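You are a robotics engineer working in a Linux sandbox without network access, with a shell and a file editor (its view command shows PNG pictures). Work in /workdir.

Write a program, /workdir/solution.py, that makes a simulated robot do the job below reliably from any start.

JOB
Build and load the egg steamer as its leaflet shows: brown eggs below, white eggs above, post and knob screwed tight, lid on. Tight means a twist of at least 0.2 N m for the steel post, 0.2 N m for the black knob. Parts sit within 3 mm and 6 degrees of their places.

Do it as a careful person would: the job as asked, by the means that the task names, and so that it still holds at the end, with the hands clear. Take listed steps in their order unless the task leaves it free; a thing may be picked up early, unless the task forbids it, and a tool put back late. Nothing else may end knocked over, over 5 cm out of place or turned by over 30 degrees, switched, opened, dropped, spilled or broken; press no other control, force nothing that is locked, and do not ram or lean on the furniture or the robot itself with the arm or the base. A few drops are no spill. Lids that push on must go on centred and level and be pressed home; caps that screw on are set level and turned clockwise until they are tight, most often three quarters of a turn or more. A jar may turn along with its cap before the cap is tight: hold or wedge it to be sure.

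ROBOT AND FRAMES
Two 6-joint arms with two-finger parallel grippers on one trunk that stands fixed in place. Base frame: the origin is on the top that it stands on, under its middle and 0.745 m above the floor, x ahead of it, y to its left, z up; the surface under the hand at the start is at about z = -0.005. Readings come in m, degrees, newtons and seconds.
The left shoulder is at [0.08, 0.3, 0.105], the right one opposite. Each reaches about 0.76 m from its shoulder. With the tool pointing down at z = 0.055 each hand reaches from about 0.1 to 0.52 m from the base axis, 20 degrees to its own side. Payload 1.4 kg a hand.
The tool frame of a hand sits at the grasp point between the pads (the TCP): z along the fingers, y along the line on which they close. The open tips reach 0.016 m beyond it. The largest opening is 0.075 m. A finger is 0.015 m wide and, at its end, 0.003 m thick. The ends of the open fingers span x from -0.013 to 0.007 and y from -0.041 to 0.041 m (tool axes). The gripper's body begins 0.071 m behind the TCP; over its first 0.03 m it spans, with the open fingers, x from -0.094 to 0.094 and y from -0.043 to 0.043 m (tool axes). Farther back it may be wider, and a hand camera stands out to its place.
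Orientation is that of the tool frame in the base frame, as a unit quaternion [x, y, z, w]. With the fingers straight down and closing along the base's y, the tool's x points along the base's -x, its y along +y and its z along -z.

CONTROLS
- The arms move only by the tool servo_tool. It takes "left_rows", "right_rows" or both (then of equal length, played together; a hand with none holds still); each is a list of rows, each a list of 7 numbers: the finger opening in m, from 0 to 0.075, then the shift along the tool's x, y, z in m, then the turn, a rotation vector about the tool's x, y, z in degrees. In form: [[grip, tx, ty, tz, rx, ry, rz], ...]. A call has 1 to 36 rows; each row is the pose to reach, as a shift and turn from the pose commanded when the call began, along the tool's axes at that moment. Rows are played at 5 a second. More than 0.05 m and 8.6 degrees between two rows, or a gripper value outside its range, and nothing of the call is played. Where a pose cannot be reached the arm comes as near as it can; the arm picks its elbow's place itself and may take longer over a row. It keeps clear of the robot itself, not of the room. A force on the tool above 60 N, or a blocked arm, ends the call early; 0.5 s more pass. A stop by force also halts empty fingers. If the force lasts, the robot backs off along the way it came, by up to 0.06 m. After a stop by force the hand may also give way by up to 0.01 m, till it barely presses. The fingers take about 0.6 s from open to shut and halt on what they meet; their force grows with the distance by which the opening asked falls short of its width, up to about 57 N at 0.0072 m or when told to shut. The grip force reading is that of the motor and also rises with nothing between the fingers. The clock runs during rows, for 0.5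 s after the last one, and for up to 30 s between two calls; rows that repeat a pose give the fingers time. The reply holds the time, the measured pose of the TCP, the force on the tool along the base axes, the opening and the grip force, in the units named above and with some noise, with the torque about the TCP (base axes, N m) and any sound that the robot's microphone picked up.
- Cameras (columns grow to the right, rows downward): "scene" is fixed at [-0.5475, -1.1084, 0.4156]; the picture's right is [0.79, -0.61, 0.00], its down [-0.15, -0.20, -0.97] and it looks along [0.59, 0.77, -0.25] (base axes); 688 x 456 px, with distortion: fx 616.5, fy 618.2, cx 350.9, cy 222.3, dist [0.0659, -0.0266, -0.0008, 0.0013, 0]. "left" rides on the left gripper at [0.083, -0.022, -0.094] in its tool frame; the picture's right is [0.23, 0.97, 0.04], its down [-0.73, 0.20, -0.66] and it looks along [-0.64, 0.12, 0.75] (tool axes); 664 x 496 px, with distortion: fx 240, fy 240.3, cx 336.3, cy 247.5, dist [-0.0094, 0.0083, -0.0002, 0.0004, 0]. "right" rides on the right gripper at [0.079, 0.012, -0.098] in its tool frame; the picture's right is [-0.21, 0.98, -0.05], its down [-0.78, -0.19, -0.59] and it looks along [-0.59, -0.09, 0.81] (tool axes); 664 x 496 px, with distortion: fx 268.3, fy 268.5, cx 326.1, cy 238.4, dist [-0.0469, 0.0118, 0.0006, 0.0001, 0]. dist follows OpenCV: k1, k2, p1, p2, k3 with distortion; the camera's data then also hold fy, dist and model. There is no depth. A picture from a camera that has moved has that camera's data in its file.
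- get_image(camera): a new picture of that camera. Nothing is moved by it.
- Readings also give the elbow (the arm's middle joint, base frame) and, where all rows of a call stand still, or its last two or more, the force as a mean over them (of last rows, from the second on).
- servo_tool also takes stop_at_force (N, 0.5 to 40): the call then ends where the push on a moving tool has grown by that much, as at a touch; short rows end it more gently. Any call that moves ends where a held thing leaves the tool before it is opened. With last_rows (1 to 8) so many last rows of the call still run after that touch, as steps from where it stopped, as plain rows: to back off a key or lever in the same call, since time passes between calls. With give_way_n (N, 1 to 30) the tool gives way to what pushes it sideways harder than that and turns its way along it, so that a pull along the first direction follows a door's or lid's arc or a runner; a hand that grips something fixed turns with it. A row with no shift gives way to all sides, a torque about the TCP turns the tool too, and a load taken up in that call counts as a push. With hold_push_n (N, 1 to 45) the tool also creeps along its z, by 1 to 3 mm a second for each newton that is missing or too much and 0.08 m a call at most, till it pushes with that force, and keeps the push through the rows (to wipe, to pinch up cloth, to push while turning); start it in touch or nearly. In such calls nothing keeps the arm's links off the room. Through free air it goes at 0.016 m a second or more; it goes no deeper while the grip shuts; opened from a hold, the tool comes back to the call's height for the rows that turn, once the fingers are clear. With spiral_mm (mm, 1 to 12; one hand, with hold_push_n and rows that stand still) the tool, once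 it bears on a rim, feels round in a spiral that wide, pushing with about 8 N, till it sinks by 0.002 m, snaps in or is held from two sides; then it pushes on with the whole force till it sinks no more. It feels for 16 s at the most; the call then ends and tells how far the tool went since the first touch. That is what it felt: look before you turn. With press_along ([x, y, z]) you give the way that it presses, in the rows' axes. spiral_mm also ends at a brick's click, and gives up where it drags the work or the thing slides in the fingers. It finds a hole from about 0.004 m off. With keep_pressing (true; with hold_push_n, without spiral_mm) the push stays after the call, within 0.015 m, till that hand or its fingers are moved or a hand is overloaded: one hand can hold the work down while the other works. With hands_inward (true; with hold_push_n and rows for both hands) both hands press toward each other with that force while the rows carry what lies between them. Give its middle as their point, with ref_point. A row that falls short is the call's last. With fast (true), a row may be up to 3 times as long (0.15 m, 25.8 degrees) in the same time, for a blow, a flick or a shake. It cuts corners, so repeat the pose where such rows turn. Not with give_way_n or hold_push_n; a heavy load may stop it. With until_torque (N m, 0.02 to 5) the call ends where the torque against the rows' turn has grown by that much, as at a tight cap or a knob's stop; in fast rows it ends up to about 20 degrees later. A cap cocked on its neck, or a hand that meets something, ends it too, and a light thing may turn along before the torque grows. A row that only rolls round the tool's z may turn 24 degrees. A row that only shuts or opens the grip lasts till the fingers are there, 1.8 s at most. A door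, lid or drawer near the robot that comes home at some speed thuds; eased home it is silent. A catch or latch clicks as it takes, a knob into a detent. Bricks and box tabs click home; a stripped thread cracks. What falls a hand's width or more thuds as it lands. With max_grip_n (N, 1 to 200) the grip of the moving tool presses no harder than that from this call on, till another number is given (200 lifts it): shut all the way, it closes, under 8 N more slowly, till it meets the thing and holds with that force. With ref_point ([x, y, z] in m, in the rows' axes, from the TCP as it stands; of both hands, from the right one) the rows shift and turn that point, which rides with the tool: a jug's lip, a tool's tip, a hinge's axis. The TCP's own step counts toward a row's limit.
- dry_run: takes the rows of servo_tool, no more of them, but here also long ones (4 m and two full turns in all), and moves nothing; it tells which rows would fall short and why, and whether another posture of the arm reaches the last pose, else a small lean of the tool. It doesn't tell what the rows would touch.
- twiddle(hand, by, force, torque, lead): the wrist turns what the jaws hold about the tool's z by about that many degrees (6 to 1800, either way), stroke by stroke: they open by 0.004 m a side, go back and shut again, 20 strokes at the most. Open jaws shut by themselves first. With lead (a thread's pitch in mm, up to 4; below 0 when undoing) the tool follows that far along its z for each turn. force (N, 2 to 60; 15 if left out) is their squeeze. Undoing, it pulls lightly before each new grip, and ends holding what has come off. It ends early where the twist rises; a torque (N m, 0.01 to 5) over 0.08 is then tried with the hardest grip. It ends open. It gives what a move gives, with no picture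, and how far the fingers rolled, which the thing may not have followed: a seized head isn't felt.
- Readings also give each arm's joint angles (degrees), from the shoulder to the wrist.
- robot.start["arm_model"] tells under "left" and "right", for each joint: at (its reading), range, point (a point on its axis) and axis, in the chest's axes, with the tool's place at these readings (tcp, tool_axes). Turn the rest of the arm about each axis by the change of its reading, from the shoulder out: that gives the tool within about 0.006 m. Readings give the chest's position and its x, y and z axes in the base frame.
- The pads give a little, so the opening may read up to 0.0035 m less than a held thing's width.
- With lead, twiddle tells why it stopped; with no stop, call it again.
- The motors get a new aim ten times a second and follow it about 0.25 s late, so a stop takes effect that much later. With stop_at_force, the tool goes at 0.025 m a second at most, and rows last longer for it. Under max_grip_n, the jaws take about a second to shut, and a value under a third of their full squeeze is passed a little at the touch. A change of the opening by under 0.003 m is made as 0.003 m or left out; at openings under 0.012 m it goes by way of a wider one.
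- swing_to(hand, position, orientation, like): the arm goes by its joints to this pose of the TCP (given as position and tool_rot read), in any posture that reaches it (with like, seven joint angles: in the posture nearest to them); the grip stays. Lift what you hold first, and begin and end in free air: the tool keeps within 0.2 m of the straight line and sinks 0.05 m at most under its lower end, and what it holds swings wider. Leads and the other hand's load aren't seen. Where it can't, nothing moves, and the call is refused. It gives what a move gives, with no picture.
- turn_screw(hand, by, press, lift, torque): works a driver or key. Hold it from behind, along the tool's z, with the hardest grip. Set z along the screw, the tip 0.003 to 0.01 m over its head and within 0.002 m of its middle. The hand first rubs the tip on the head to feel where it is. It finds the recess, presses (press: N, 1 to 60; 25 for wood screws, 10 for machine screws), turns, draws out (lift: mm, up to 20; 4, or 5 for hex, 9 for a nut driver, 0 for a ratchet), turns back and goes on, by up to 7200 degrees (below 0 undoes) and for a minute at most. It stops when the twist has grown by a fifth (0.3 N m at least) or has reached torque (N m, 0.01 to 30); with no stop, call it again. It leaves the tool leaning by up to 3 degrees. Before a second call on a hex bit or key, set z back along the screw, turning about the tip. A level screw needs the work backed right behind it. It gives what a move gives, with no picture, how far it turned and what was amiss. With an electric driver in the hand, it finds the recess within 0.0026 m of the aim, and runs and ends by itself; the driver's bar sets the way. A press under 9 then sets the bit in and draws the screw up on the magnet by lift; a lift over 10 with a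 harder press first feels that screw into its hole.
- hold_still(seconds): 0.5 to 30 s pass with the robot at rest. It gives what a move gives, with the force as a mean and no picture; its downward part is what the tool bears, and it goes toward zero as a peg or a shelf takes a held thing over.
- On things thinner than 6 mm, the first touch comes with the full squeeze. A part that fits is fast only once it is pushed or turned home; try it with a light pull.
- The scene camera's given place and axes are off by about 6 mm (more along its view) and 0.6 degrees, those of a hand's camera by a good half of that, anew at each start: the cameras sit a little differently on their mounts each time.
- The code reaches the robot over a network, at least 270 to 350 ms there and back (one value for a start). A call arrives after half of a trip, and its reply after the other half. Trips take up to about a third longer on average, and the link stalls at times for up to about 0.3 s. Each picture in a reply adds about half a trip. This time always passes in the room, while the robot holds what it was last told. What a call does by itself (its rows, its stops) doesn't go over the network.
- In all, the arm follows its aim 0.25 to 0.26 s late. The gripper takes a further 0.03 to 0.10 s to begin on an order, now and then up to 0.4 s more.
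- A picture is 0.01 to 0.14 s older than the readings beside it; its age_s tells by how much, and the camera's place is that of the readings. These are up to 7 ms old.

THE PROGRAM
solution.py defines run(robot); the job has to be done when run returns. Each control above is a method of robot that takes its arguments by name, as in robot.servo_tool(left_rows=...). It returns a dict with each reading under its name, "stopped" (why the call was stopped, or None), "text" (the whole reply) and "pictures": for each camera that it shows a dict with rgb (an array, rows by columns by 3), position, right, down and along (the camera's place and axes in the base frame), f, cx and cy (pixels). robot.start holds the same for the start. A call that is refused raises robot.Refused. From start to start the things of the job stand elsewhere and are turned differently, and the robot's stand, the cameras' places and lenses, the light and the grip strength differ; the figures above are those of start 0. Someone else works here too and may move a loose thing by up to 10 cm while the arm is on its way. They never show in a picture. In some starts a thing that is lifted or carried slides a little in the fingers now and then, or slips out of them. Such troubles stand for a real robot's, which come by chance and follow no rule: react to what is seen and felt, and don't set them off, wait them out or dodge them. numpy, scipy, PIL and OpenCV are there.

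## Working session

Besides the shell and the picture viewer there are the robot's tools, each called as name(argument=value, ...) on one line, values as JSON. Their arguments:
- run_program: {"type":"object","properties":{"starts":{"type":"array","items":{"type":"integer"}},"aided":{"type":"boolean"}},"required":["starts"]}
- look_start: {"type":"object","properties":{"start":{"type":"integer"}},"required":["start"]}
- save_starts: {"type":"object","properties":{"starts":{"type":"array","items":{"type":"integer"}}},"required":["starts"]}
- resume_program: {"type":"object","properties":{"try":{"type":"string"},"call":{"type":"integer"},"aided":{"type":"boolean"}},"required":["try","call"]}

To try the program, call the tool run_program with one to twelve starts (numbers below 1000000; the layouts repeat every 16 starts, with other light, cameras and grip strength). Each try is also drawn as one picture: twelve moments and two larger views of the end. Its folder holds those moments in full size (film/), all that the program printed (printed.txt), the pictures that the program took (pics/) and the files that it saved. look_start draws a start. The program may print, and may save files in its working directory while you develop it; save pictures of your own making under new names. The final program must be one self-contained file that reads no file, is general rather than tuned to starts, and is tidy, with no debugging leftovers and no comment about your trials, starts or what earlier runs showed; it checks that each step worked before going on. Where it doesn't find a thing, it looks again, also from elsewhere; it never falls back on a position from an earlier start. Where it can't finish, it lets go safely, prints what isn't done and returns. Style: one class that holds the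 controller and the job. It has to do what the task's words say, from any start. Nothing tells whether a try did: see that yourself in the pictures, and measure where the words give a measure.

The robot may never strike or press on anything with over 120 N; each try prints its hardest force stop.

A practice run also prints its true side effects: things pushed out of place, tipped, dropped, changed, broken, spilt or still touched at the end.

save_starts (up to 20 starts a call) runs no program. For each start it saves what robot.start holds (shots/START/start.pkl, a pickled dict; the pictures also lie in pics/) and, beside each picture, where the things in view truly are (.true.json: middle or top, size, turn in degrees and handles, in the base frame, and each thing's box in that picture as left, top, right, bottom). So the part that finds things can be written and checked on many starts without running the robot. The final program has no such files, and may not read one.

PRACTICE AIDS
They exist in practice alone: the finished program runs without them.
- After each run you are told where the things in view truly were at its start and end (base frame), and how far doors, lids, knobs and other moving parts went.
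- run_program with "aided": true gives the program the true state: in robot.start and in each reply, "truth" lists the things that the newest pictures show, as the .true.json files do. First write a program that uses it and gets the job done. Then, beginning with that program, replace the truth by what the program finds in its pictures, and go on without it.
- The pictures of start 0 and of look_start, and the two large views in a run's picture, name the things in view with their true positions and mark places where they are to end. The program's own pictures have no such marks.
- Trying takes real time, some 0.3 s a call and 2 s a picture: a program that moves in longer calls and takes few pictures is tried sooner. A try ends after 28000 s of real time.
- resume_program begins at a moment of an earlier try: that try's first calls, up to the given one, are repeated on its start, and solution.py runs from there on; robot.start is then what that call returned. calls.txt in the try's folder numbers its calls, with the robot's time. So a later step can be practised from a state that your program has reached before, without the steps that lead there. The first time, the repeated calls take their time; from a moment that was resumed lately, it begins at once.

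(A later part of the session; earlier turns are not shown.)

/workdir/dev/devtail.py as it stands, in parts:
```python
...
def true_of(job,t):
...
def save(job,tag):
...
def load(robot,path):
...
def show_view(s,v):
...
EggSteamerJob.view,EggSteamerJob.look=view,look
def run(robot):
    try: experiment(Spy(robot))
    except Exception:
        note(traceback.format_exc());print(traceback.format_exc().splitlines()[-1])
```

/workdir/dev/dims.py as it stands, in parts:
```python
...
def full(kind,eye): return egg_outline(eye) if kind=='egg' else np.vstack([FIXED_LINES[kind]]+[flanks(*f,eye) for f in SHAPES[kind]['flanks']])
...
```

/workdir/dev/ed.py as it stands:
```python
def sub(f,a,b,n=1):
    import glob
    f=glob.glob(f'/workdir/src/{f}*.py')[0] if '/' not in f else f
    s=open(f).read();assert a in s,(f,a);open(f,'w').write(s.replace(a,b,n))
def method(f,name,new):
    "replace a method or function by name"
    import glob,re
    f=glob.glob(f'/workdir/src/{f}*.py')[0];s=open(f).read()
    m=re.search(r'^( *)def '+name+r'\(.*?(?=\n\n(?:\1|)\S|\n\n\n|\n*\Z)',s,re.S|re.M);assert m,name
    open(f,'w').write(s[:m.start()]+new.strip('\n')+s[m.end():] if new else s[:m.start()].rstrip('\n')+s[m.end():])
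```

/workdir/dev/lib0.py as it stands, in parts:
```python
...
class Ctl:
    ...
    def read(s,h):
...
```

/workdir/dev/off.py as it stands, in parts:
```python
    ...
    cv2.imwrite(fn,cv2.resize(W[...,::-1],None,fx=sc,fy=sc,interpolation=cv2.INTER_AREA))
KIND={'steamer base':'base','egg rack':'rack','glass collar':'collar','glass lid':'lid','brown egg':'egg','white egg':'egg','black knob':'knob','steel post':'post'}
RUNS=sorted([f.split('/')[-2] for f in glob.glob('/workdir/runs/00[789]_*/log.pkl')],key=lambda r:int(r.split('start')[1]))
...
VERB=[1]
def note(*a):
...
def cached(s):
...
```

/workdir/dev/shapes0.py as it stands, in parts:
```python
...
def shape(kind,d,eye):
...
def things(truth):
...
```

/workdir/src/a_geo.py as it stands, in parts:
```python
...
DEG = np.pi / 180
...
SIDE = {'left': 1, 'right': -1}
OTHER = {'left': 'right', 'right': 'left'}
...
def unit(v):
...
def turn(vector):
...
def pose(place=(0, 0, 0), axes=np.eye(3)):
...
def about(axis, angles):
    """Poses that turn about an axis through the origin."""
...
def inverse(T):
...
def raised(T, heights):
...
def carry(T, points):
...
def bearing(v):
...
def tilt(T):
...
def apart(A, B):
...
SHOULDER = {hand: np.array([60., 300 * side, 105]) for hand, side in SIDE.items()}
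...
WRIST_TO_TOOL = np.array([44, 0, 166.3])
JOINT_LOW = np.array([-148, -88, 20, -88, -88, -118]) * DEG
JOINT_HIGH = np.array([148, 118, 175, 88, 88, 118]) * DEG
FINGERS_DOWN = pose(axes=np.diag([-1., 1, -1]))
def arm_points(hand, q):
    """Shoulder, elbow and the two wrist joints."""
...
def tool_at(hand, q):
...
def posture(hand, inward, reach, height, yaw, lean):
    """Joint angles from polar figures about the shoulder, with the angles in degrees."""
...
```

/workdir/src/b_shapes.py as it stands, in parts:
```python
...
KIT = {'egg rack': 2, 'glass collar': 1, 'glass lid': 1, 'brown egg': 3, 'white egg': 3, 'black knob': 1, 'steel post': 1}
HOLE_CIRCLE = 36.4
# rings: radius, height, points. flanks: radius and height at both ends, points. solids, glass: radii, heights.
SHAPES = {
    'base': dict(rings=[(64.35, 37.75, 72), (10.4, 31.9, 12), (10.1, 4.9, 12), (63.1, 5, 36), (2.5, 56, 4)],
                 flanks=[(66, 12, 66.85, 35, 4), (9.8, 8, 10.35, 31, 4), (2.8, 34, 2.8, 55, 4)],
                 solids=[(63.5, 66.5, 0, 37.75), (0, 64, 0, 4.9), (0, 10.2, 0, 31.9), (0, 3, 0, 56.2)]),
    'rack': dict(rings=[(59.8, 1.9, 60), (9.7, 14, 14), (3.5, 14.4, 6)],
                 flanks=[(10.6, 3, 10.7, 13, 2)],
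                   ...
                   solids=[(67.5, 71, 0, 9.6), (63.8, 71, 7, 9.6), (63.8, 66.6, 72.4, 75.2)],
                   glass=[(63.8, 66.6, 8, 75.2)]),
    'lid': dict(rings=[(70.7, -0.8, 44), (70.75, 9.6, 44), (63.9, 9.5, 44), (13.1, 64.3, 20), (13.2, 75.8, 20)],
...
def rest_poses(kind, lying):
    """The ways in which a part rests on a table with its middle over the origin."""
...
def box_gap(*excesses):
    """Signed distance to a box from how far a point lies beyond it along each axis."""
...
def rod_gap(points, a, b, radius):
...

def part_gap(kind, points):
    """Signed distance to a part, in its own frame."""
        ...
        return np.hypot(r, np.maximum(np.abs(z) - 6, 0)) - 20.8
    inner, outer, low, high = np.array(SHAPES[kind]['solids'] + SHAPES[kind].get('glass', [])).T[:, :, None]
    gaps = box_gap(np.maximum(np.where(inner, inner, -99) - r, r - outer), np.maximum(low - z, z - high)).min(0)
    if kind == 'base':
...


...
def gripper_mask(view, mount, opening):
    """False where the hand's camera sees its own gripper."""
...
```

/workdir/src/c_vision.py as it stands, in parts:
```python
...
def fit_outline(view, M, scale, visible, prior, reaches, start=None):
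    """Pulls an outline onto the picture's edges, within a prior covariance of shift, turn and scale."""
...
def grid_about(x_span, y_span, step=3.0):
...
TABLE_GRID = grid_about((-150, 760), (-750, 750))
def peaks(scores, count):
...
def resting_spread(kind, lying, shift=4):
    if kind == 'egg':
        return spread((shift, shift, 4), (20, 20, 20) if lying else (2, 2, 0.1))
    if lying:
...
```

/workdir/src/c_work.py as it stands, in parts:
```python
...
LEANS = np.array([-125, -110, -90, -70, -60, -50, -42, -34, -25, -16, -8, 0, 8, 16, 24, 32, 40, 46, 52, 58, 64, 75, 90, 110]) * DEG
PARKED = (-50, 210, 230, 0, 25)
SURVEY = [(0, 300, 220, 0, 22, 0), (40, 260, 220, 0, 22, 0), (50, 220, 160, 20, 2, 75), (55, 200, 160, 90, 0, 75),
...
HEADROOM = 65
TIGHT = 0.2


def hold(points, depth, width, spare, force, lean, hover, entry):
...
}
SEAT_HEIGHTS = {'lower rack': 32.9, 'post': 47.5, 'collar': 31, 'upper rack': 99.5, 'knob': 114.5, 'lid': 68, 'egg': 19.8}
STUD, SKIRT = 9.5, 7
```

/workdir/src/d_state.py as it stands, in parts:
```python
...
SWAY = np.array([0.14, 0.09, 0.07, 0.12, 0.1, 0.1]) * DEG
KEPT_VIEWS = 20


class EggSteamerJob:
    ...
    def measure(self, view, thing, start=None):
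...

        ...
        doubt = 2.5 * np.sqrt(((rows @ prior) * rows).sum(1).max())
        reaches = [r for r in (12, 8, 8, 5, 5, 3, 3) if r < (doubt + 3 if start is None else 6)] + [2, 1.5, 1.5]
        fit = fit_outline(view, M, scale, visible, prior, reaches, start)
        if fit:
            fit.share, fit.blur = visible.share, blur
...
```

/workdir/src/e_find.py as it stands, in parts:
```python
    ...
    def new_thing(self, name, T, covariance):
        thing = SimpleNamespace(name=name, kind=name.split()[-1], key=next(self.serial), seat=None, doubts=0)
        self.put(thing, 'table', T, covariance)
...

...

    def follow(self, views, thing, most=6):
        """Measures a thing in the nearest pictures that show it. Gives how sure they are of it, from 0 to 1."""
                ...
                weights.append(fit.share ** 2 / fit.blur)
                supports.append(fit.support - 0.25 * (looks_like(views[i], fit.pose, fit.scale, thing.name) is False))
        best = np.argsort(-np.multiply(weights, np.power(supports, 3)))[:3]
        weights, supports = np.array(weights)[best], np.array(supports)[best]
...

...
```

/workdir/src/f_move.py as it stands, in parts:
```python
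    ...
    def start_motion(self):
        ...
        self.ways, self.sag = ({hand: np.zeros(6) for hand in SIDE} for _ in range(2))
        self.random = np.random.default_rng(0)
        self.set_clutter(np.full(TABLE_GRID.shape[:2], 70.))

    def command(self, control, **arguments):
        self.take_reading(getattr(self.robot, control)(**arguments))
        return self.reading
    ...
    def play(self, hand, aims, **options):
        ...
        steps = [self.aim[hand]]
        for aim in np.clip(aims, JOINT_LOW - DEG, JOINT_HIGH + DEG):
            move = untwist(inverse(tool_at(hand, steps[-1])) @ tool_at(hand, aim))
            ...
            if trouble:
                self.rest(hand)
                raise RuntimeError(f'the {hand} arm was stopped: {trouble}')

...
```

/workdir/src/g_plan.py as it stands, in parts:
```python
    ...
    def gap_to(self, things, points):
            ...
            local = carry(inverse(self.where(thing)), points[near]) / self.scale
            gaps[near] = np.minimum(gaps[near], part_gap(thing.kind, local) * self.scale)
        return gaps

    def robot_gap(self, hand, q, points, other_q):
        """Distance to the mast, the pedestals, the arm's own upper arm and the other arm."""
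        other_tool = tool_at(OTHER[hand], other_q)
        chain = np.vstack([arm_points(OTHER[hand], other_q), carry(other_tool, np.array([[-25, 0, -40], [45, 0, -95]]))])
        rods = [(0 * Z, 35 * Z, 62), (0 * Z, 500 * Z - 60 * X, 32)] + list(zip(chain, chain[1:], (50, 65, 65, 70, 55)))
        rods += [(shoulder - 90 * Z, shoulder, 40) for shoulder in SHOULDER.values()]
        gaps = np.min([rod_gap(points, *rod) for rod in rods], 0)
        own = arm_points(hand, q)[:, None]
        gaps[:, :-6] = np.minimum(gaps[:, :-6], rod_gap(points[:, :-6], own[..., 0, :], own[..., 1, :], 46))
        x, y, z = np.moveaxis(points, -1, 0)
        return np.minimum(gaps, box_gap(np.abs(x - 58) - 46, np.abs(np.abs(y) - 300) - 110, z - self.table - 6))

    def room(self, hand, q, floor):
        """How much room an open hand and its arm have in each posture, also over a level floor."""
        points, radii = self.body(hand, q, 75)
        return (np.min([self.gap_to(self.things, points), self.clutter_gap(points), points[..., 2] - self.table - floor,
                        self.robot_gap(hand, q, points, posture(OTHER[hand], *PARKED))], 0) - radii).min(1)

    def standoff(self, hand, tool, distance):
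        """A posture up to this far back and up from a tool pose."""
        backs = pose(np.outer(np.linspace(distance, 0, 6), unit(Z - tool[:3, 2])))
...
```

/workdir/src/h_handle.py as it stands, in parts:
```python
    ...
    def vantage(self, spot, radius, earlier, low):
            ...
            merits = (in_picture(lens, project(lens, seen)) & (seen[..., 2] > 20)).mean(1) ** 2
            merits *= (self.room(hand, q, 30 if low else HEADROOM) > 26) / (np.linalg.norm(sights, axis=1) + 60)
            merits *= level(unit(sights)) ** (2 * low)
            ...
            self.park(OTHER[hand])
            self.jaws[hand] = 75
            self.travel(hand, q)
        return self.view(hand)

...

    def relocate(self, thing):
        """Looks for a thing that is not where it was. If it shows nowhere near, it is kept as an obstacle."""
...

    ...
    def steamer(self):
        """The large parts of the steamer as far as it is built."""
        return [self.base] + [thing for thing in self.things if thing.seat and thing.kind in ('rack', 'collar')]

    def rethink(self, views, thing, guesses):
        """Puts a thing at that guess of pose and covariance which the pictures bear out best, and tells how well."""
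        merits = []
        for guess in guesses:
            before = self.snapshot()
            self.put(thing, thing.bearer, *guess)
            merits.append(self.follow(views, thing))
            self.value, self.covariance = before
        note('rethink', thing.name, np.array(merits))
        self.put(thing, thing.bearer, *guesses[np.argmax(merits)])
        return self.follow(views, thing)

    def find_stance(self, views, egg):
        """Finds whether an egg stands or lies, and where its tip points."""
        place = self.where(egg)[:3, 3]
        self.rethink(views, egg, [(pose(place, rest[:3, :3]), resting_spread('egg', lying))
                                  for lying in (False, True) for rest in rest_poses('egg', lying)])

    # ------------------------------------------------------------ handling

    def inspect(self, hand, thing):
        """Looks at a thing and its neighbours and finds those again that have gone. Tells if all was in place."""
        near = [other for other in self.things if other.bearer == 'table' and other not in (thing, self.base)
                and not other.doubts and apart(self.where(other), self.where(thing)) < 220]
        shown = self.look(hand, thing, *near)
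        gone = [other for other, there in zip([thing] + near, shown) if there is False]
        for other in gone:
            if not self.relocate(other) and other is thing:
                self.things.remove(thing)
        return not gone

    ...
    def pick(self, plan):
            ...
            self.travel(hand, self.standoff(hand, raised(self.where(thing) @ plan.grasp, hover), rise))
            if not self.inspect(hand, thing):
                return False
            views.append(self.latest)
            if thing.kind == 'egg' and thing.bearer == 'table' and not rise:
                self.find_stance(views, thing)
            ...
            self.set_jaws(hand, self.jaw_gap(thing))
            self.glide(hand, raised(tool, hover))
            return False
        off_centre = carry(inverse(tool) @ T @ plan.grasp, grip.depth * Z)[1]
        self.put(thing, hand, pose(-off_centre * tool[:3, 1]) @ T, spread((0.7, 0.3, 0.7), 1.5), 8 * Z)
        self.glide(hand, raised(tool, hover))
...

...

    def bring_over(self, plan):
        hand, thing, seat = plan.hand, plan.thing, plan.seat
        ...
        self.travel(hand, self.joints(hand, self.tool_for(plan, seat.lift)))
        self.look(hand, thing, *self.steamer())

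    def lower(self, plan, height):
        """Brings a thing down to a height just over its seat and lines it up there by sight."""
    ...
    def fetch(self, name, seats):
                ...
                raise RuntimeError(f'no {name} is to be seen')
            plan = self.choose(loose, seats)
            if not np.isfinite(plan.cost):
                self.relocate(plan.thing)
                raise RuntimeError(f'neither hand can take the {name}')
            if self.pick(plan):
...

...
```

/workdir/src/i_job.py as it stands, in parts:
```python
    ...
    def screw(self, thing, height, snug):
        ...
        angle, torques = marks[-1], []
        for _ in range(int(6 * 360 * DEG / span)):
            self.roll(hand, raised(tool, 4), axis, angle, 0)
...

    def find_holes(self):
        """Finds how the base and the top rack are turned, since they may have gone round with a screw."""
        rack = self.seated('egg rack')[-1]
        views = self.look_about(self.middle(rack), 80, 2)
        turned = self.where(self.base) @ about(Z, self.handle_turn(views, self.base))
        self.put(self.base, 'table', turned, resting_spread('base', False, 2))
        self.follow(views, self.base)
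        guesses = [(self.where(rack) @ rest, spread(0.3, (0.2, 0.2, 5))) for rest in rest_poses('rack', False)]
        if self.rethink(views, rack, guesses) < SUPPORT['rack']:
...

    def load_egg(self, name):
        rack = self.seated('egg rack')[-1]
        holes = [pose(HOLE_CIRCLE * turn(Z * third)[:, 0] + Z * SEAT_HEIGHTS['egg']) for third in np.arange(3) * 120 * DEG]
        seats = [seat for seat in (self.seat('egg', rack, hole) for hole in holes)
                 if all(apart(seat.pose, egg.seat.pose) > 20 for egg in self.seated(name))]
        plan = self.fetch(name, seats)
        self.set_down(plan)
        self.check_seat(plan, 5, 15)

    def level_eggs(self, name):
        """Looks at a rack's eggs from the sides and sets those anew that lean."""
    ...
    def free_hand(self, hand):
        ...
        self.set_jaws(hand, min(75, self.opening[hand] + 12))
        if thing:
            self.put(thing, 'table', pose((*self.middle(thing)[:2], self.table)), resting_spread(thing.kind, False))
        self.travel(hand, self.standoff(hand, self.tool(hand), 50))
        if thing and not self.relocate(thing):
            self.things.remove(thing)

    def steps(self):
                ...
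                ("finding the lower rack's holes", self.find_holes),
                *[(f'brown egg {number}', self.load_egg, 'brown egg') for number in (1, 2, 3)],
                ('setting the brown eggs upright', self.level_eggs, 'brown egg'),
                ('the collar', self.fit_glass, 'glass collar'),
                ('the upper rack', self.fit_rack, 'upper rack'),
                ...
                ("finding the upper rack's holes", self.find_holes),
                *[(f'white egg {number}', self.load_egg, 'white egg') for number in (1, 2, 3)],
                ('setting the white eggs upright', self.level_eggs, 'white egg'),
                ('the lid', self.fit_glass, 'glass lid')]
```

```bash
cd /workdir && rm -rf src_ctx3 && cp -r src src_ctx3 && PYTHONPATH=dev python3 - <<'E'
from ed import *
# post multi-start
sub('d_',"""        reaches = [r for r in (12, 8, 8, 5, 5, 3, 3) if r < (doubt + 3 if start is None else 6)] + [2, 1.5, 1.5]
        fit = fit_outline(view, M, scale, visible, prior, reaches, start)
""","""        starts = [(start, doubt + 3 if start is None else 6)]
        if thing.kind == 'post' and doubt * blur > 2:
            across = unit(np.cross(inverse(M)[:3, 3], Z))
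            starts += [(M @ pose(across * shift), 4) for shift in (-6, -3, 0, 3, 6)]
        fits = [fit_outline(view, M, scale, visible, prior, [r for r in REACHES if r < widest], start)
                for start, widest in starts]
        fit = max(filter(None, fits), key=lambda fit: fit.support - 0.01 * fit.strain, default=None)
""")
sub('d_',"KEPT_VIEWS = 20\n","KEPT_VIEWS = 20\nREACHES = (12, 8, 8, 5, 5, 3, 3, 2, 1.5, 1.5)\n")
# follow with closeness
sub('e_',"def follow(self, views, thing, most=6):","def follow(self, views, thing, most=6, finely=False):")
sub('e_',"""                supports.append(fit.support - 0.25 * (looks_like(views[i], fit.pose, fit.scale, thing.name) is False))
""","""                unlike = looks_like(views[i], fit.pose, fit.scale, thing.name) is False
                supports.append((fit.closeness if finely else fit.support) - 0.25 * unlike)
""")
sub('e_',"seat=None, doubts=0)","seat=None, doubts=0, studied=False)")
method('h_','rethink','''
    def rethink(self, views, thing, guesses):
        """Puts a thing at that guess of pose and covariance which the pictures bear out best, favouring the first."""
        merits = []
        for T, covariance in guesses:
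            before = self.snapshot()
            self.put(thing, thing.bearer, T, covariance)
            merit = self.follow(views, thing, finely=True) + 0.05 * (not merits)
            merits.append(merit - (tilt(inverse(T) @ self.where(thing)) > 30 * DEG))
            self.value, self.covariance = before
        note('rethink', thing.name, np.array(merits))
        self.put(thing, thing.bearer, *guesses[np.argmax(merits)])
        return self.follow(views, thing)
''')
method('h_','find_stance','''
    def find_stance(self, views, egg):
        """Finds whether an egg stands or lies, and where its tip points."""
        upright = pose(self.where(egg)[:3, 3])
        tipped = upright @ about(Z, np.arange(8) * 45 * DEG)[:, None] @ about(Y, np.array([45, 90, 135]) * DEG)
        self.rethink(views, egg, [(T, resting_spread('egg', T is not upright)) for T in (upright, *tipped.reshape(-1, 4, 4))])

    def study(self, thing):
        """Looks at an egg that doesn't stand from several sides, to tell its tip from its blunt end."""
        if thing.kind == 'egg' and tilt(self.where(thing)) > 12 * DEG and not thing.studied:
            self.find_stance(self.look_about(self.middle(thing), 30, 3), thing)
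            thing.studied = True
''')
sub('c_w',"(20, 20, 20) if lying else (2, 2, 0.1))","(15, 15, 15) if lying else (0.5, 0.5, 0.1))")
sub('h_',"""            plan = self.choose(loose, seats)
""","""            for thing in loose:
                self.study(thing)
            plan = self.choose(loose, seats)
""")
sub('h_',"if thing.kind == 'egg' and thing.bearer == 'table' and not rise:","if thing.kind == 'egg' and thing.bearer == 'table' and not rise and not thing.studied:")
# relocate
method('h_','relocate','''
    def relocate(self, thing, keep=False):
        """Looks for a thing that is not where it was. If it shows nowhere near, it is forgotten or kept as an obstacle."""
        note('RELOCATE', thing.name, self.middle(thing), thing.doubts)
        self.things.remove(thing)
        found = self.search(thing.name, [self.middle(thing) * [1, 1, 0]])
        if found:
            found.doubts = thing.doubts + (apart(self.where(found), self.where(thing)) < 10)
        elif keep:
            thing.doubts += 1
            self.things.append(thing)
''')
sub('h_',"""        gone = [other for other, there in zip([thing] + near, shown) if there is False]
        for other in gone:
            if not self.relocate(other) and other is thing:
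                self.things.remove(thing)
""","""        if close and not thing.doubts:
            shown[0] = bool(shown[0])
        gone = [other for other, there in zip([thing] + near, shown) if there is False]
        for other in gone:
            self.relocate(other, keep=other is not thing)
""")
sub('h_',"def inspect(self, hand, thing):","def inspect(self, hand, thing, close):")
sub('h_',"self.inspect(hand, thing):","self.inspect(hand, thing, close=not rise):")
sub('h_',"""            self.glide(hand, raised(tool, hover))
            return False
""","""            self.glide(hand, raised(tool, hover))
            self.relocate(thing)
            return False
""")
sub('h_',"                self.relocate(plan.thing)\n","                self.relocate(plan.thing, keep=True)\n")
sub('i_',"""        if thing and not self.relocate(thing):
            self.things.remove(thing)
""","""        if thing:
            self.relocate(thing)
""")
# load-aware vantage
sub('h_',"""(self.room(hand, q, 30 if low else HEADROOM) > 26)""","""(self.room(hand, q, 30 if low else HEADROOM) > 26)""")
sub('h_',"            self.jaws[hand] = 75\n","            self.jaws[hand] = 0 if self.held(hand) else 75\n")
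method('g_','room','''
    def room(self, hand, q, floor):
        """How much room an open hand, its load and its arm have in each posture, also over a level floor."""
        points, radii = self.body(hand, q, 75, self.held(hand))
        others = [thing for thing in self.things if thing.bearer != hand]
        return (np.min([self.gap_to(others, points), self.clutter_gap(points), points[..., 2] - self.table - floor,
                        self.robot_gap(hand, q, points, posture(OTHER[hand], *PARKED))], 0) - radii).min(1)
''')
method('g_','robot_gap','''
    def robot_gap(self, hand, q, points, other_q):
        """Distance to the mast, the pedestals, the arm's own upper arm, the other arm and the sides of the work area."""
        other_tool = tool_at(OTHER[hand], other_q)
        chain = np.vstack([arm_points(OTHER[hand], other_q), carry(other_tool, np.array([[-25, 0, -40], [45, 0, -95]]))])
        rods = [(0 * Z, 35 * Z, 66), (0 * Z, 105 * Z, 48), (0 * Z, 500 * Z - 60 * X, 38)]
        rods += [(shoulder - depth * Z, shoulder, radius) for shoulder in SHOULDER.values() for depth, radius in ((90, 50), (1, 60))]
        gaps = np.min([rod_gap(points, *rod) for rod in rods + list(zip(chain, chain[1:], (50, 65, 65, 70, 55)))], 0)
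        own = arm_points(hand, q)[:, None]
        gaps[:, :-6] = np.minimum(gaps[:, :-6], rod_gap(points[:, :-6], own[..., 0, :], own[..., 1, :], 46))
        gaps[:, -6:] -= 8
        x, y, z = np.moveaxis(points, -1, 0)
        plates = box_gap(np.abs(x - 58) - 46, np.abs(np.abs(y) - 300) - 110, z - self.table - 6)
        fence = 130 + max([410] + [SIDE[hand] * self.middle(thing)[1] for thing in self.things])
        return np.min([gaps - self.caution, plates, fence - SIDE[hand] * y], 0)
''')
sub('f_',"        self.random = np.random.default_rng(0)\n","        self.random, self.caution = np.random.default_rng(0), 0\n")
sub('f_',"np.clip(aims, JOINT_LOW - DEG, JOINT_HIGH + DEG)","np.clip(aims, JOINT_LOW, JOINT_HIGH)")
sub('a_',"JOINT_LOW = np.array([-148, -88, 20, -88, -88, -118]) * DEG","JOINT_LOW = np.array([-147.8, -87.8, 20, -87.8, -87.8, -117.8]) * DEG")
sub('a_',"JOINT_HIGH = np.array([148, 118, 175, 88, 88, 118]) * DEG","JOINT_HIGH = np.array([147.8, 117.8, 175, 87.8, 87.8, 117.8]) * DEG")
sub('f_',"""                self.rest(hand)
                raise""","""                self.caution += 7 * (not reply['stopped'])
                self.rest(hand)
                raise""")
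sub('c_w',"PARKED = (-50, 210, 230, 0, 25)","PARKED = (-20, 150, 240, 0, 26)")
sub('g_',"""            gaps[near] = np.minimum(gaps[near], part_gap(thing.kind, local) * self.scale)
""","""            gaps[near] = np.minimum(gaps[near], part_gap(thing.kind, local, filled=True) * self.scale)
""")
sub('b_',"def part_gap(kind, points):","def part_gap(kind, points, filled=False):")
sub('b_',"""    inner, outer, low, high = np.array(SHAPES[kind]['solids'] + SHAPES[kind].get('glass', [])).T[:, :, None]
""","""    shape = SHAPES[kind]
    inner, outer, low, high = np.array(shape['solids'] + shape.get('glass', []) + shape.get('hollow', []) * filled).T[:, :, None]
""")
sub('b_',"glass=[(63.8, 66.6, 8, 75.2)]),","glass=[(63.8, 66.6, 8, 75.2)], hollow=[(0, 66, 0, 66)]),")
sub('b_',"solids, glass: radii, heights.","The others: radii, heights.")
sub('i_',"range(int(6 * 360 * DEG / span))","range(int(14 * 360 * DEG / span))")
sub('c_w',"'collar': 31, 'upper rack': 99.5, 'knob': 114.5, 'lid': 68,","'collar': 31.8, 'upper rack': 100, 'knob': 115, 'lid': 68.6,")
# steamer
method('i_','find_holes','''
    def find_holes(self):
        """Finds how the base and the top rack are turned, since they may have gone round with a screw."""
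        rack, views = self.seated('egg rack')[-1], self.find_steamer()
        guesses = [(self.where(rack) @ rest, spread(0.3, (0.2, 0.2, 5))) for rest in rest_poses('rack', False)]
        if self.rethink(views, rack, guesses) < SUPPORT['rack']:
            raise RuntimeError("the rack's holes are not to be seen")
''')
sub('h_',"    def find_stance(self",'''    def find_steamer(self, lost=False):
        """Finds how the steamer is turned and, if it is lost, where it has gone. Gives the pictures taken."""
        T = self.where(self.base)
        views = self.look_about(self.middle(self.steamer()[-1]), 120 if lost else 80, 2 + lost)
        if lost:
            self.map_edges(views)
            spots = grid_about(T[0, 3] + [-150, 150], T[1, 3] + [-150, 150])
            places = [(*spots[cell], self.table) for cell in peaks(self.score_table(views, 'base', False, spots)[0], 5)]
            self.rethink(views, self.base, [(pose(place, T[:3, :3]), resting_spread('base', False)) for place in [T[:3, 3]] + places])
        turned = self.where(self.base) @ about(Z, self.handle_turn(views, self.base))
        self.put(self.base, 'table', turned, resting_spread('base', False, 2))
        self.follow(views, self.base)
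        return views

    def find_stance(self''')
sub('h_',"""        self.look(hand, thing, *self.steamer())

    def lower""","""        if not any(self.look(hand, thing, *self.steamer())[1:]) and seat.bearer != 'table' and retry:
            self.find_steamer(lost=True)
            self.bring_over(plan, retry=False)

    def lower""")
sub('h_',"def bring_over(self, plan):","def bring_over(self, plan, retry=True):")
# eggs
method('i_','level_eggs','''
    def load_eggs(self, name):
        """Fills the top rack, looks at its eggs from the sides and sets those anew that lean."""
        rack = self.seated('egg rack')[-1]
        for allowed in (3.5, 4, 4.5, 5, 5.5):
            while len(self.seated(name)) < KIT[name]:
                self.load_egg(name)
            eggs = self.seated(name)
            for egg in eggs:
                self.put(egg, rack, self.where(egg), spread(0.7, (8, 8, 0.1)))
            for view in self.look_about(self.middle(rack) + 18 * Z, 55, 4, low=True):
                for thing in [rack] + eggs:
                    self.sight(view, thing)
                note(show_view(self, view))
            note('LEAN', *[(round(tilt(self.where(egg)) / DEG, 1), (true_of(self, egg) or '--')[1]) for egg in eggs])
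            leaning = [egg for egg in eggs if tilt(self.where(egg)) > allowed * DEG]
            if not leaning:
                return
            for egg in leaning:
                egg.seat = None
        raise RuntimeError(f'a {name} keeps leaning')
''')
method('i_','load_egg','''
    def load_egg(self, name):
        rack = self.seated('egg rack')[-1]
        holes = [pose(HOLE_CIRCLE * turn(Z * third)[:, 0] + Z * SEAT_HEIGHTS['egg']) for third in np.arange(3) * 120 * DEG]
        seats = [seat for seat in (self.seat('egg', rack, hole) for hole in holes)
                 if all(apart(seat.pose, egg.seat.pose) > 20 for egg in self.seated(name))]
        plan = self.fetch(name, seats)
        self.set_down(plan)
        self.check_seat(plan, 5, 15)
''')
sub('i_',"""                *[(f'brown egg {number}', self.load_egg, 'brown egg') for number in (1, 2, 3)],
                ('setting the brown eggs upright', self.level_eggs, 'brown egg'),
""","""                ('the brown eggs', self.load_eggs, 'brown egg'),
""")
sub('i_',"""                *[(f'white egg {number}', self.load_egg, 'white egg') for number in (1, 2, 3)],
                ('setting the white eggs upright', self.level_eggs, 'white egg'),
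""","""                ('the white eggs', self.load_eggs, 'white egg'),
""")
E
grep -n "def choose" -A8 src/g_plan.py
```

```text
201:    def choose(self, things, seats):
202-        """Shares the seats out among the things and gives the plan to begin with."""
203-        plans = [[self.plan(thing, self.where(thing), seat) for seat in seats] for thing in things]
204-        pairs = zip(*linear_sum_assignment([[min(plan.cost, 40) for plan in row] for row in plans]))
205-        plan = min((plans[i][j] for i, j in pairs), key=lambda plan: plan.cost)
206-        return plan if plan.cost < 9 else self.plan_relay(plan)
207-
208-    def plan_stroke(self, thing, height):
209-        """The hand, first grasp and span of the best clockwise stroke on a screw that is gripped at this height."""Traceback (most recent call last):
  File "<stdin>", line 48, in <module>
  File "/workdir/dev/ed.py", line 4, in sub
    s=open(f).read();assert a in s,(f,a);open(f,'w').write(s.replace(a,b,n))
                            ^^^^^^
AssertionError: ('/workdir/src/c_work.py', '(20, 20, 20) if lying else (2, 2, 0.1))')
```

```bash
cd /workdir && ls -t /tmp/bash_jobs.*/ | head -3; d=$(ls -td /tmp/bash_jobs.*/* | sed -n 2p); ls -la $d; grep -rl "def find_steamer" /tmp 2>/dev/null | head
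```

```text
4c3d10f476ce
ee6621581928
total 28
drwx------ 2 agent agent 4096 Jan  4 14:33 .
drwx------ 4 agent agent 4096 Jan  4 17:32 ..
-rw-r--r-- 1 agent agent    5 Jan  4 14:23 pid
-rw-r--r-- 1 agent agent    2 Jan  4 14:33 rc
-rw-r--r-- 1 agent agent  749 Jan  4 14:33 stderr
-rw-r--r-- 1 agent agent 3360 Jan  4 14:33 stdout
-rw-r--r-- 1 agent agent  311 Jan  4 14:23 waiter
```

```bash
cd /workdir && cat > dev/ed.py <<'E'
import glob,re
def files(f): return [f] if '/' in f else sorted(glob.glob(f'/workdir/src/{f}*.py'))+sorted(glob.glob('/workdir/src/*.py'))
def sub(f,a,b,n=1):
    for f in files(f):
        s=open(f).read()
        if a in s: return open(f,'w').write(s.replace(a,b,n))
    print('NOT FOUND',a[:80])
def method(f,name,new):
    "replace a method or function by name"
    for f in files(f):
        s=open(f).read()
        m=re.search(r'^( *)def '+name+r'\(.*?(?=\n\n(?:\1|)\S|\n\n\n|\n*\Z)',s,re.S|re.M)
        if m: return open(f,'w').write(s[:m.start()]+new.strip('\n')+s[m.end():] if new else s[:m.start()].rstrip('\n')+s[m.end():])
    print('NO METHOD',name)
E
PYTHONPATH=dev python3 - <<'E'
from ed import *
sub('c_',"(20, 20, 20) if lying else (2, 2, 0.1))","(15, 15, 15) if lying else (0.5, 0.5, 0.1))")
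sub('h_',"""            plan = self.choose(loose, seats)
""","""            for thing in loose:
                self.study(thing)
            plan = self.choose(loose, seats)
""")
sub('h_',"if thing.kind == 'egg' and thing.bearer == 'table' and not rise:","if thing.kind == 'egg' and thing.bearer == 'table' and not rise and not thing.studied:")
method('h_','relocate','''
    def relocate(self, thing, keep=False):
        """Looks for a thing that is not where it was. If it shows nowhere near, it is forgotten or kept as an obstacle."""
        note('RELOCATE', thing.name, self.middle(thing), thing.doubts)
        self.things.remove(thing)
        found = self.search(thing.name, [self.middle(thing) * [1, 1, 0]])
        if found:
            found.doubts = thing.doubts + (apart(self.where(found), self.where(thing)) < 10)
        elif keep:
            thing.doubts += 1
            self.things.append(thing)
''')
sub('h_',"""        gone = [other for other, there in zip([thing] + near, shown) if there is False]
        for other in gone:
            if not self.relocate(other) and other is thing:
                self.things.remove(thing)
""","""        if close and not thing.doubts and thing.bearer == 'table':
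            shown[0] = bool(shown[0])
        gone = [other for other, there in zip([thing] + near, shown) if there is False]
        for other in gone:
            self.relocate(other, keep=other is not thing)
""")
sub('h_',"def inspect(self, hand, thing):","def inspect(self, hand, thing, close):")
sub('h_',"self.inspect(hand, thing):","self.inspect(hand, thing, close=not rise):")
sub('h_',"""            self.glide(hand, raised(tool, hover))
            return False
""","""            self.glide(hand, raised(tool, hover))
            self.relocate(thing)
            return False
""")
sub('h_',"                self.relocate(plan.thing)\n","                self.relocate(plan.thing, keep=True)\n")
sub('i_',"""        if thing and not self.relocate(thing):
            self.things.remove(thing)
""","""        if thing:
            self.relocate(thing)
""")
sub('h_',"            self.jaws[hand] = 75\n","            self.jaws[hand] = 0 if self.held(hand) else 75\n")
method('g_','room','''
    def room(self, hand, q, floor):
        """How much room an open hand, its load and its arm have in each posture, also over a level floor."""
        points, radii = self.body(hand, q, 75, self.held(hand))
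        others = [thing for thing in self.things if thing.bearer != hand]
        return (np.min([self.gap_to(others, points), self.clutter_gap(points), points[..., 2] - self.table - floor,
                        self.robot_gap(hand, q, points, posture(OTHER[hand], *PARKED))], 0) - radii).min(1)
''')
method('g_','robot_gap','''
    def robot_gap(self, hand, q, points, other_q):
        """Distance to the mast, the pedestals, the arm's own upper arm, the other arm and the side of the work area."""
        other_tool = tool_at(OTHER[hand], other_q)
        chain = np.vstack([arm_points(OTHER[hand], other_q), carry(other_tool, np.array([[-25, 0, -40], [45, 0, -95]]))])
        rods = [(0 * Z, 35 * Z, 66), (0 * Z, 105 * Z, 48), (0 * Z, 500 * Z - 60 * X, 38)]
        rods += [(top - depth * Z, top, radius) for top in SHOULDER.values() for depth, radius in ((90, 50), (1, 60))]
        gaps = np.min([rod_gap(points, *rod) for rod in rods + list(zip(chain, chain[1:], (50, 65, 65, 70, 55)))], 0)
        own = arm_points(hand, q)[:, None]
        gaps[:, :-6] = np.minimum(gaps[:, :-6], rod_gap(points[:, :-6], own[..., 0, :], own[..., 1, :], 46))
        gaps[:, -6:] -= 8
        x, y, z = np.moveaxis(points, -1, 0)
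        plates = box_gap(np.abs(x - 58) - 46, np.abs(np.abs(y) - 300) - 110, z - self.table - 6)
        fence = 130 + max([410] + [SIDE[hand] * self.middle(thing)[1] for thing in self.things])
        return np.min([gaps - self.caution, plates, fence - SIDE[hand] * y], 0)
''')
sub('f_',"        self.random = np.random.default_rng(0)\n","        self.random, self.caution = np.random.default_rng(0), 0\n")
sub('f_',"np.clip(aims, JOINT_LOW - DEG, JOINT_HIGH + DEG)","np.clip(aims, JOINT_LOW, JOINT_HIGH)")
sub('a_',"[-148, -88, 20, -88, -88, -118]","[-147.8, -87.8, 20, -87.8, -87.8, -117.8]")
sub('a_',"[148, 118, 175, 88, 88, 118]","[147.8, 117.8, 175, 87.8, 87.8, 117.8]")
sub('f_',"""                self.rest(hand)
                raise""","""                self.caution += 7 * (not reply['stopped'])
                self.rest(hand)
                raise""")
sub('c_w',"PARKED = (-50, 210, 230, 0, 25)","PARKED = (-20, 150, 240, 0, 26)")
sub('g_',"part_gap(thing.kind, local) * self.scale)","part_gap(thing.kind, local, filled=True) * self.scale)")
sub('b_',"def part_gap(kind, points):","def part_gap(kind, points, filled=False):")
sub('b_',"""    inner, outer, low, high = np.array(SHAPES[kind]['solids'] + SHAPES[kind].get('glass', [])).T[:, :, None]
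""","""    pieces = SHAPES[kind]['solids'] + SHAPES[kind].get('glass', []) + SHAPES[kind].get('hollow', []) * filled
    inner, outer, low, high = np.array(pieces).T[:, :, None]
""")
sub('b_',"glass=[(63.8, 66.6, 8, 75.2)]),","glass=[(63.8, 66.6, 8, 75.2)], hollow=[(0, 66, 0, 66)]),")
sub('b_',"solids, glass: radii, heights.","The others: radii, heights.")
sub('i_',"range(int(6 * 360 * DEG / span))","range(int(14 * 360 * DEG / span))")
sub('c_w',"'collar': 31, 'upper rack': 99.5, 'knob': 114.5, 'lid': 68,","'collar': 31.8, 'upper rack': 100, 'knob': 115, 'lid': 68.6,")
method('i_','find_holes','''
    def find_holes(self):
        """Finds how the base and the top rack are turned, since they may have gone round with a screw."""
        rack, views = self.seated('egg rack')[-1], self.find_steamer()
        guesses = [(self.where(rack) @ rest, spread(0.3, (0.2, 0.2, 5))) for rest in rest_poses('rack', False)]
        if self.rethink(views, rack, guesses) < SUPPORT['rack']:
            raise RuntimeError("the rack's holes are not to be seen")
''')
sub('h_',"    def find_stance(self",'''    def find_steamer(self, lost=False):
        """Finds how the steamer is turned and, if it is lost, where it has gone. Gives the pictures taken."""
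        T = self.where(self.base)
        views = self.look_about(self.middle(self.steamer()[-1]), 120 if lost else 80, 2 + lost)
        if lost:
            self.map_edges(views)
            spots = grid_about(T[0, 3] + [-150, 150], T[1, 3] + [-150, 150])
            cells = peaks(self.score_table(views, 'base', False, spots)[0], 5)
            places = [T] + [pose((*spots[cell], self.table), T[:3, :3]) for cell in cells]
            self.rethink(views, self.base, [(place, resting_spread('base', False)) for place in places])
        turned = self.where(self.base) @ about(Z, self.handle_turn(views, self.base))
        self.put(self.base, 'table', turned, resting_spread('base', False, 2))
        self.follow(views, self.base)
        return views

    def find_stance(self''')
sub('h_',"""        self.look(hand, thing, *self.steamer())

    def lower""","""        if not any(self.look(hand, thing, *self.steamer())[1:]) and seat.bearer != 'table' and retry:
            note('LOST STEAMER')
            self.find_steamer(lost=True)
            self.bring_over(plan, retry=False)

    def lower""")
sub('h_',"def bring_over(self, plan):","def bring_over(self, plan, retry=True):")
sub('h_',"""        return [self.base] + [thing for thing in self.things if thing.seat and thing.kind in ('rack', 'collar')]""",
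"""        return [self.base] + self.seated('glass collar') + self.seated('egg rack')""")
method('i_','level_eggs','''
    def load_eggs(self, name):
        """Fills the top rack, looks at its eggs from the sides and sets those anew that lean."""
        rack = self.seated('egg rack')[-1]
        for allowed in (3.5, 4, 4.5, 5, 5.5):
            while len(self.seated(name)) < KIT[name]:
                self.load_egg(name)
            eggs = self.seated(name)
            for egg in eggs:
                self.put(egg, rack, self.where(egg), spread(0.7, (8, 8, 0.1)))
            for view in self.look_about(self.middle(rack) + 18 * Z, 55, 4, low=True):
                for thing in [rack] + eggs:
                    self.sight(view, thing)
                note(show_view(self, view))
            note('LEAN', *[(round(tilt(self.where(egg)) / DEG, 1), (true_of(self, egg) or '--')[1]) for egg in eggs])
            leaning = [egg for egg in eggs if tilt(self.where(egg)) > allowed * DEG]
            if not leaning:
                return
            for egg in leaning:
                egg.seat = None
        raise RuntimeError(f'a {name} keeps leaning')
''')
sub('i_',"""                *[(f'brown egg {number}', self.load_egg, 'brown egg') for number in (1, 2, 3)],
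                ('setting the brown eggs upright', self.level_eggs, 'brown egg'),
""","""                ('the brown eggs', self.load_eggs, 'brown egg'),
""")
sub('i_',"""                *[(f'white egg {number}', self.load_egg, 'white egg') for number in (1, 2, 3)],
                ('setting the white eggs upright', self.level_eggs, 'white egg'),
""","""                ('the white eggs', self.load_eggs, 'white egg'),
""")
method('h_','survey','''
    def tour(self):
        """Pictures the table with both hands, and finds on the way how their cameras sit."""
        views = []
        for hand in SIDE:
            for *figures, self.jaws[hand] in SURVEY:
                self.travel(hand, posture(hand, *figures))
                views.append(self.view(hand))
            self.park(hand)
            own = views[-len(SURVEY):]
            self.sight_fingers([view for view in own if view.opening > 70])
            self.sight_fingers([view for view in own if view.opening < 5])
            for view in own:
                view.free = gripper_mask(view, self.lens_mount(hand), view.opening)
        return views

    def survey(self):
        views = self.tour()
        self.base = self.base or self.find_base(views)
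        if not self.base:
            for spot in np.array(SEARCH_SPOTS, float):
                self.base = self.base or self.find_base(self.look_about(spot, 120, 2))
            raise RuntimeError('the steamer base did not show at first sight')
        self.seek_missing(views)
        self.map_clutter(views)
        for name, count in KIT.items():
            while len(self.named(name)) < count and self.search(name, SEARCH_SPOTS):
                pass
''')
open('src/i_job.py','a').write('''
    def attempt(self, step, *arguments):
        """Tries a step till it works, freeing the hands after each mishap. Tells if it did."""
        self.caution = 0
        for mishaps in range(ATTEMPTS):
            try:
                if mishaps:
                    self.free_hands()
                step(*arguments)
                return True
            except (RuntimeError, ValueError, self.robot.Refused) as trouble:
                note('TROUBLE', trouble, '' if isinstance(trouble, RuntimeError) else traceback.format_exc())
                print(f'Trouble: {trouble}')
        return False

    def free_hands(self):
        for hand in SIDE:
            self.free_hand(hand)

    def stand_clear(self):
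        self.free_hands()
        for hand in SIDE:
            self.park(hand)

    def work(self):
        left = list(itertools.dropwhile(lambda step: self.attempt(*step[1:]), self.steps()))
        if not self.attempt(self.stand_clear):
            left.append(('drawing the hands back',))
        print('Not done: ' + ', '.join(step[0] for step in left) if left else 'The steamer is built and loaded.')
''')
sub('c_w',"TIGHT = 0.2\n","TIGHT = 0.2\nATTEMPTS = 7\n")
open('src/z_run.py','w').write('''

def run(robot):
    EggSteamerJob(robot).work()
''')
sub('f_',"""        self.set_clutter(np.full(TABLE_GRID.shape[:2], 70.))
""","""        self.set_clutter(np.full(TABLE_GRID.shape[:2], 70.))
        for hand in SIDE:
            self.rest(hand)
""")
E
cat > dev/x4.py <<'E'
def experiment(robot):
    import glob
    if robot.start['time_s']>1:
        c=[f for f in glob.glob('/workdir/runs/*/job_*_t%.1f.pkl'%robot.start['time_s'])]
        job=load(robot,sorted(c)[-1])
    else:
        job=EggSteamerJob(robot);job.done=0
    def keep():
        job.command('hold_still',seconds=.5)
        save(job,'%02d_c%d_t%.1f'%(job.done,CALLS[0],job.reading['time_s']))
    _le=EggSteamerJob.load_egg
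    def le(s,n): _le(s,n);keep()
    EggSteamerJob.load_egg=le
    for name,f,*a in job.steps()[job.done:]:
        note('STEP',name,job.reading['time_s'],time.strftime('%X'))
        if not job.attempt(f,*a): print('FAILED',name);break
        job.done+=1;keep()
    job.attempt(job.stand_clear)
ATTEMPTS=4
E
cat > dev/p1.py <<'E'
from off import *
VERB[0]=0
class Got(Exception): pass
for s in sys.argv[1:]:
    job=cached(s);job.caution=0;k=job.scale;job.base=base=job.named('steamer base')[0];t0=time.time();out=[]
    for t in job.things: t.seat=None;t.doubts=0;t.studied=True
    def fetch(name,seats):
        for _ in range(4):
            loose=[t for t in job.named(name) if not t.seat];pl=job.choose(loose,seats);t=pl.thing
            if not np.isfinite(pl.cost):
                out.append('%s--%s'%(t.kind[0],[len(job.grasps(h,t,job.where(t))) for h in SIDE]));T=job.frame(pl.seat.bearer)@pl.seat.pose
            else:
                out.append('%s%s%d/%.0f%s'%(t.kind[0],pl.hand[0].upper(),tilt(pl.grasp@FINGERS_DOWN)/DEG+.5,pl.cost,'>'*(pl.seat.bearer=='table')))
                T=job.placing(pl.hand,t,pl.grasp,pl.seat)[1]
            job.put(t,pl.seat.bearer,T,spread(.1,.1))
            if pl.seat.bearer!='table': break
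        t.seat=pl.seat;raise Got
    job.fetch=fetch
    for name,f,*a in job.steps()[1:]:
        if 'holes' in name: continue
        if 'tighten' in name:
            for h in a[1:]:
                hand,g,span=job.plan_stroke(job.seated(a[0])[0],h*k);out.append('(%s%d)'%((hand or '-')[0],span/DEG))
            continue
        for _ in range(3 if 'eggs' in name else 1):
            try: f(*a)
            except Got: pass
    print('%2s'%s,' '.join(out),'%.0fs'%(time.time()-t0),flush=True)
E
cd dev; export OMP_NUM_THREADS=1 OPENBLAS_NUM_THREADS=1; (timeout 560 python3 p1.py 0 1 2 3 4 5 6 7 > /tmp/a 2>&1 & timeout 560 python3 p1.py 8 9 10 11 12 13 14 31 19 >/tmp/b 2>&1; wait); cat /tmp/a /tmp/b
```

```text
 0 rR8/0 p--[0, 2] (r168) (r168) eR8/0 eL24/0 eR32/0 cR32/0 rL24/0 kR16/0 (r168) (r168) eR16/0 eL24/0 eR16/0 lR32/0 8s
 1 rR8/0 pR60/0 (r168) (r168) eR8/0 eR8/0 eR25/0 cR32/0 rR24/0 kR24/0 (r119) (r168) eL24/0 eR24/0 eL40/2 lR40/1 8s
 2 rL8/0 pR64/0 (l168) (l168) eL8/0 eL24/0 eL16/2 cR32/0 rL24/0 kL25/0 (l144) (l168) eL16/0 eL16/0 eL16/0 lL32/0 6s
 3 rR8/0 p--[0, 2] (r168) (r168) eL8/0 eL8/0 eL24/0 cR24/0 rL24/0 kR25/0 (r168) (r168) eL16/0 eL24/0 eR34/3 lR32/0 8s
 4 rR8/0 pR64/0 (r168) (r144) eR8/0 eR24/0 eL24/2 cR32/0 rL32/0 kR24/0 (r96) (r96) eL24/0 eR24/0 eL32/0 lR40/0 7s
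 5 rR8/0 p--[0, 1] (r168) (r168) eR8/0 eL24/0 eR16/0 cR24/0 rR24/0 kR16/0 (r168) (r168) eR16/0 eR16/0 eL24/0 lR32/0 9s
 6 rR8/0 p--[0, 0] (r168) (r168) eR16/0 eL24/0 eL16/0 cR24/0 rL32/0 kR16/0 (r168) (r168) eR16/0 eL24/0 eL16/4 lR32/0 8s
 7 rL8/0 pR64/0 (l168) (l168) eL8/0 eL8/0 eR16/0 cL32/0 rR24/0 kR24/0 (l119) (l119) eL16/0 eL24/0 eL25/2 lR32/0 6s
 8 rR8/0 p--[0, 3] (r168) (r168) eR0/0 eL24/0 e--[6, 0] cR24/0 rL24/0 kR16/0 (r168) (r168) eL24/0 eR24/0 eL60/9> eL42/4 lR32/0 10s
 9 rL8/0 pR64/1 (l168) (l168) eL8/0 eL8/0 eL24/0 cR32/0 rL24/0 kR24/0 (l119) (l144) eL16/0 eL16/0 eL16/0 lR32/0 7s
10 rR8/0 p--[0, 1] (r168) (r168) eR8/0 eL24/0 eR40/1 cR32/0 rR24/0 kR24/0 (r168) (r168) eR24/0 eL32/0 eR25/1 lR40/1 8s
11 rL8/0 pR40/0 (l168) (l168) eL8/0 eL24/0 eL25/3 cL32/0 rL24/0 kL16/0 (l168) (l168) eL16/0 eL16/0 eL16/0 lL32/0 6s
12 rR8/0 p--[0, 4] (r96) (r96) eR8/0 eR0/0 eR24/1 cR32/1 rR0/4 kR24/1 (r48) (r48) eR24/0 eR24/1 eR32/2 lR40/1 8s
13 rR8/0 p--[0, 4] (r168) (r168) eR8/0 eR8/0 eR32/0 cR32/0 rR24/0 kR16/0 (r168) (r168) eR16/0 eR24/0 eL32/0 lR40/1 8s
14 rL8/0 p--[4, 5] (l168) (l168) eL8/0 eL8/0 eL25/1 cL32/0 rL40/1 kL24/0 (l168) (l168) eL16/0 eL24/0 e--[1, 0] lL40/1 14s
31 rL16/0 pR60/2 (l168) (l168) eL24/0 eL8/0 eR40/0 cR32/0 rR24/0 kR24/0 (l96) (l119) eL24/0 eL16/0 eL25/2 lL32/0 7s
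19 rR8/0 p--[0, 2] (r168) (r168) eL0/0 eL8/0 eL24/0 cR24/0 rL24/0 kR32/0 (r168) (r168) eL16/0 eL40/0 eR64/1 lR32/0 7s
```

```bash
cd /workdir/dev; export OMP_NUM_THREADS=1 OPENBLAS_NUM_THREADS=1; cat > p2.py <<'E'
from off import *
VERB[0]=0
for s in sys.argv[1:]:
    job=cached(s);job.caution=0;k=job.scale;job.base=base=job.named('steamer base')[0]
    t=job.named('steel post')[0];T=job.where(t)
    print(s,job.middle(t).astype(int),'head %d'%(bearing(T[:3,2])/DEG),'base',job.middle(base)[:2].astype(int),end=' ')
    for c in (0,-12):
        job.caution=c
        print('|',*['%s%d/%.1f'%(h[0],tilt(inverse(T)@g@FINGERS_DOWN)/DEG+.5,c) for h in SIDE for c,g in job.grasps(h,t,T)],end=' ')
    print()
E
python3 p2.py 0 1 2 3 4 5 6 7 8 9 10 11 12 13 14 31 19
```

```text
0 [ 334 -492    5] head 70 base [ 256 -118] | r90/0.0 r110/4.3 | r90/0.0 r110/4.3 
1 [ 245 -527    7] head 134 base [ 244 -173] | r90/0.0 r70/0.2 r60/0.3 r50/0.9 | r90/0.0 r70/0.2 r60/0.3 r50/0.9 
2 [ 248 -240    8] head 98 base [277 126] | l60/0.3 l50/1.3 r125/0.6 r110/0.1 r90/0.0 r70/1.8 r58/0.5 r64/0.3 r75/0.1 r90/0.0 r110/0.1 | l60/0.3 l50/1.3 r125/0.6 r110/0.1 r90/0.0 r70/1.8 r58/0.5 r64/0.3 r75/0.1 r90/0.0 r110/0.1 
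3 [ 260 -458    4] head -53 base [212 -40] | r90/2.2 r110/0.1 | r90/2.2 r110/0.1 
4 [ 171 -199   10] head -69 base [318 -85] | l110/3.7 r125/0.5 r110/0.1 r90/0.0 r70/0.2 r60/0.4 r52/6.6 r58/0.4 r64/0.3 r75/0.1 r90/0.1 r110/0.7 | l110/0.2 r125/0.5 r110/0.1 r90/0.0 r70/0.2 r60/0.4 r52/6.6 r58/0.4 r64/0.3 r75/0.1 r90/0.1 r110/0.7 
5 [ 371 -294    6] head -27 base [ 278 -111] | r110/7.0 | r110/7.0 
6 [ 624 -291    7] head 143 base [285 -91] | | 
7 [ 204 -108    7] head -38 base [302  26] | l110/0.1 r110/2.6 r90/0.0 r70/0.3 r60/1.0 r58/0.6 r64/0.3 r75/0.1 r90/0.0 r110/0.1 | l110/0.1 r110/2.6 r90/0.0 r70/0.3 r60/1.0 r58/0.6 r64/0.3 r75/0.1 r90/0.0 r110/0.1 
8 [ 260 -483    7] head -37 base [ 233 -109] | r75/4.2 r90/0.0 r110/0.1 | r75/4.2 r90/0.0 r110/0.1 
9 [ 203 -258   10] head -14 base [208  39] | r52/11.1 r58/1.5 r64/0.5 r75/0.2 r90/0.0 r110/3.4 | r52/11.1 r58/1.5 r64/0.5 r75/0.2 r90/0.0 r110/0.1 
10 [ 345 -564    5] head 82 base [ 268 -210] | r90/0.0 | r90/0.0 
11 [ 473 -572   33] head -17 base [317 220] | r50/11.2 r42/6.8 r34/5.3 r25/3.2 r16/1.5 r24/0.2 r32/0.3 r40/0.5 r46/0.6 r52/0.8 | r50/11.2 r42/6.8 r34/5.3 r25/3.2 r16/1.5 r24/0.2 r32/0.3 r40/0.5 r46/0.6 r52/0.8 
12 [ 231 -512    8] head -106 base [ 195 -350] | r64/7.3 r75/0.3 r90/0.0 r110/3.8 | r64/7.3 r75/0.3 r90/0.0 r110/3.8 
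13 [ 390 -568    4] head 16 base [ 255 -229] | r125/1.9 r110/3.2 r90/1.4 r110/0.1 | r125/1.9 r110/3.2 r90/1.4 r110/0.1 
14 [171 -11   8] head 169 base [258 194] | l125/3.1 l110/0.2 l90/1.9 l90/0.7 r125/1.7 r110/0.1 r90/1.3 r90/0.0 r110/0.3 | l125/3.1 l110/0.2 l90/0.0 l75/6.7 l90/0.7 r125/1.7 r110/0.1 r90/0.0 r75/6.6 r90/0.0 r110/0.3 
31 [ 314 -326    3] head 134 base [301  18] | r110/0.3 r90/0.0 r70/0.2 r60/0.3 r50/4.2 r58/7.6 | r110/0.3 r90/0.0 r70/0.2 r60/0.3 r50/4.2 r58/7.6 
19 [ 261 -462    4] head -53 base [212 -41] | r90/2.2 r110/0.1 | r90/2.2 r110/0.1 
```

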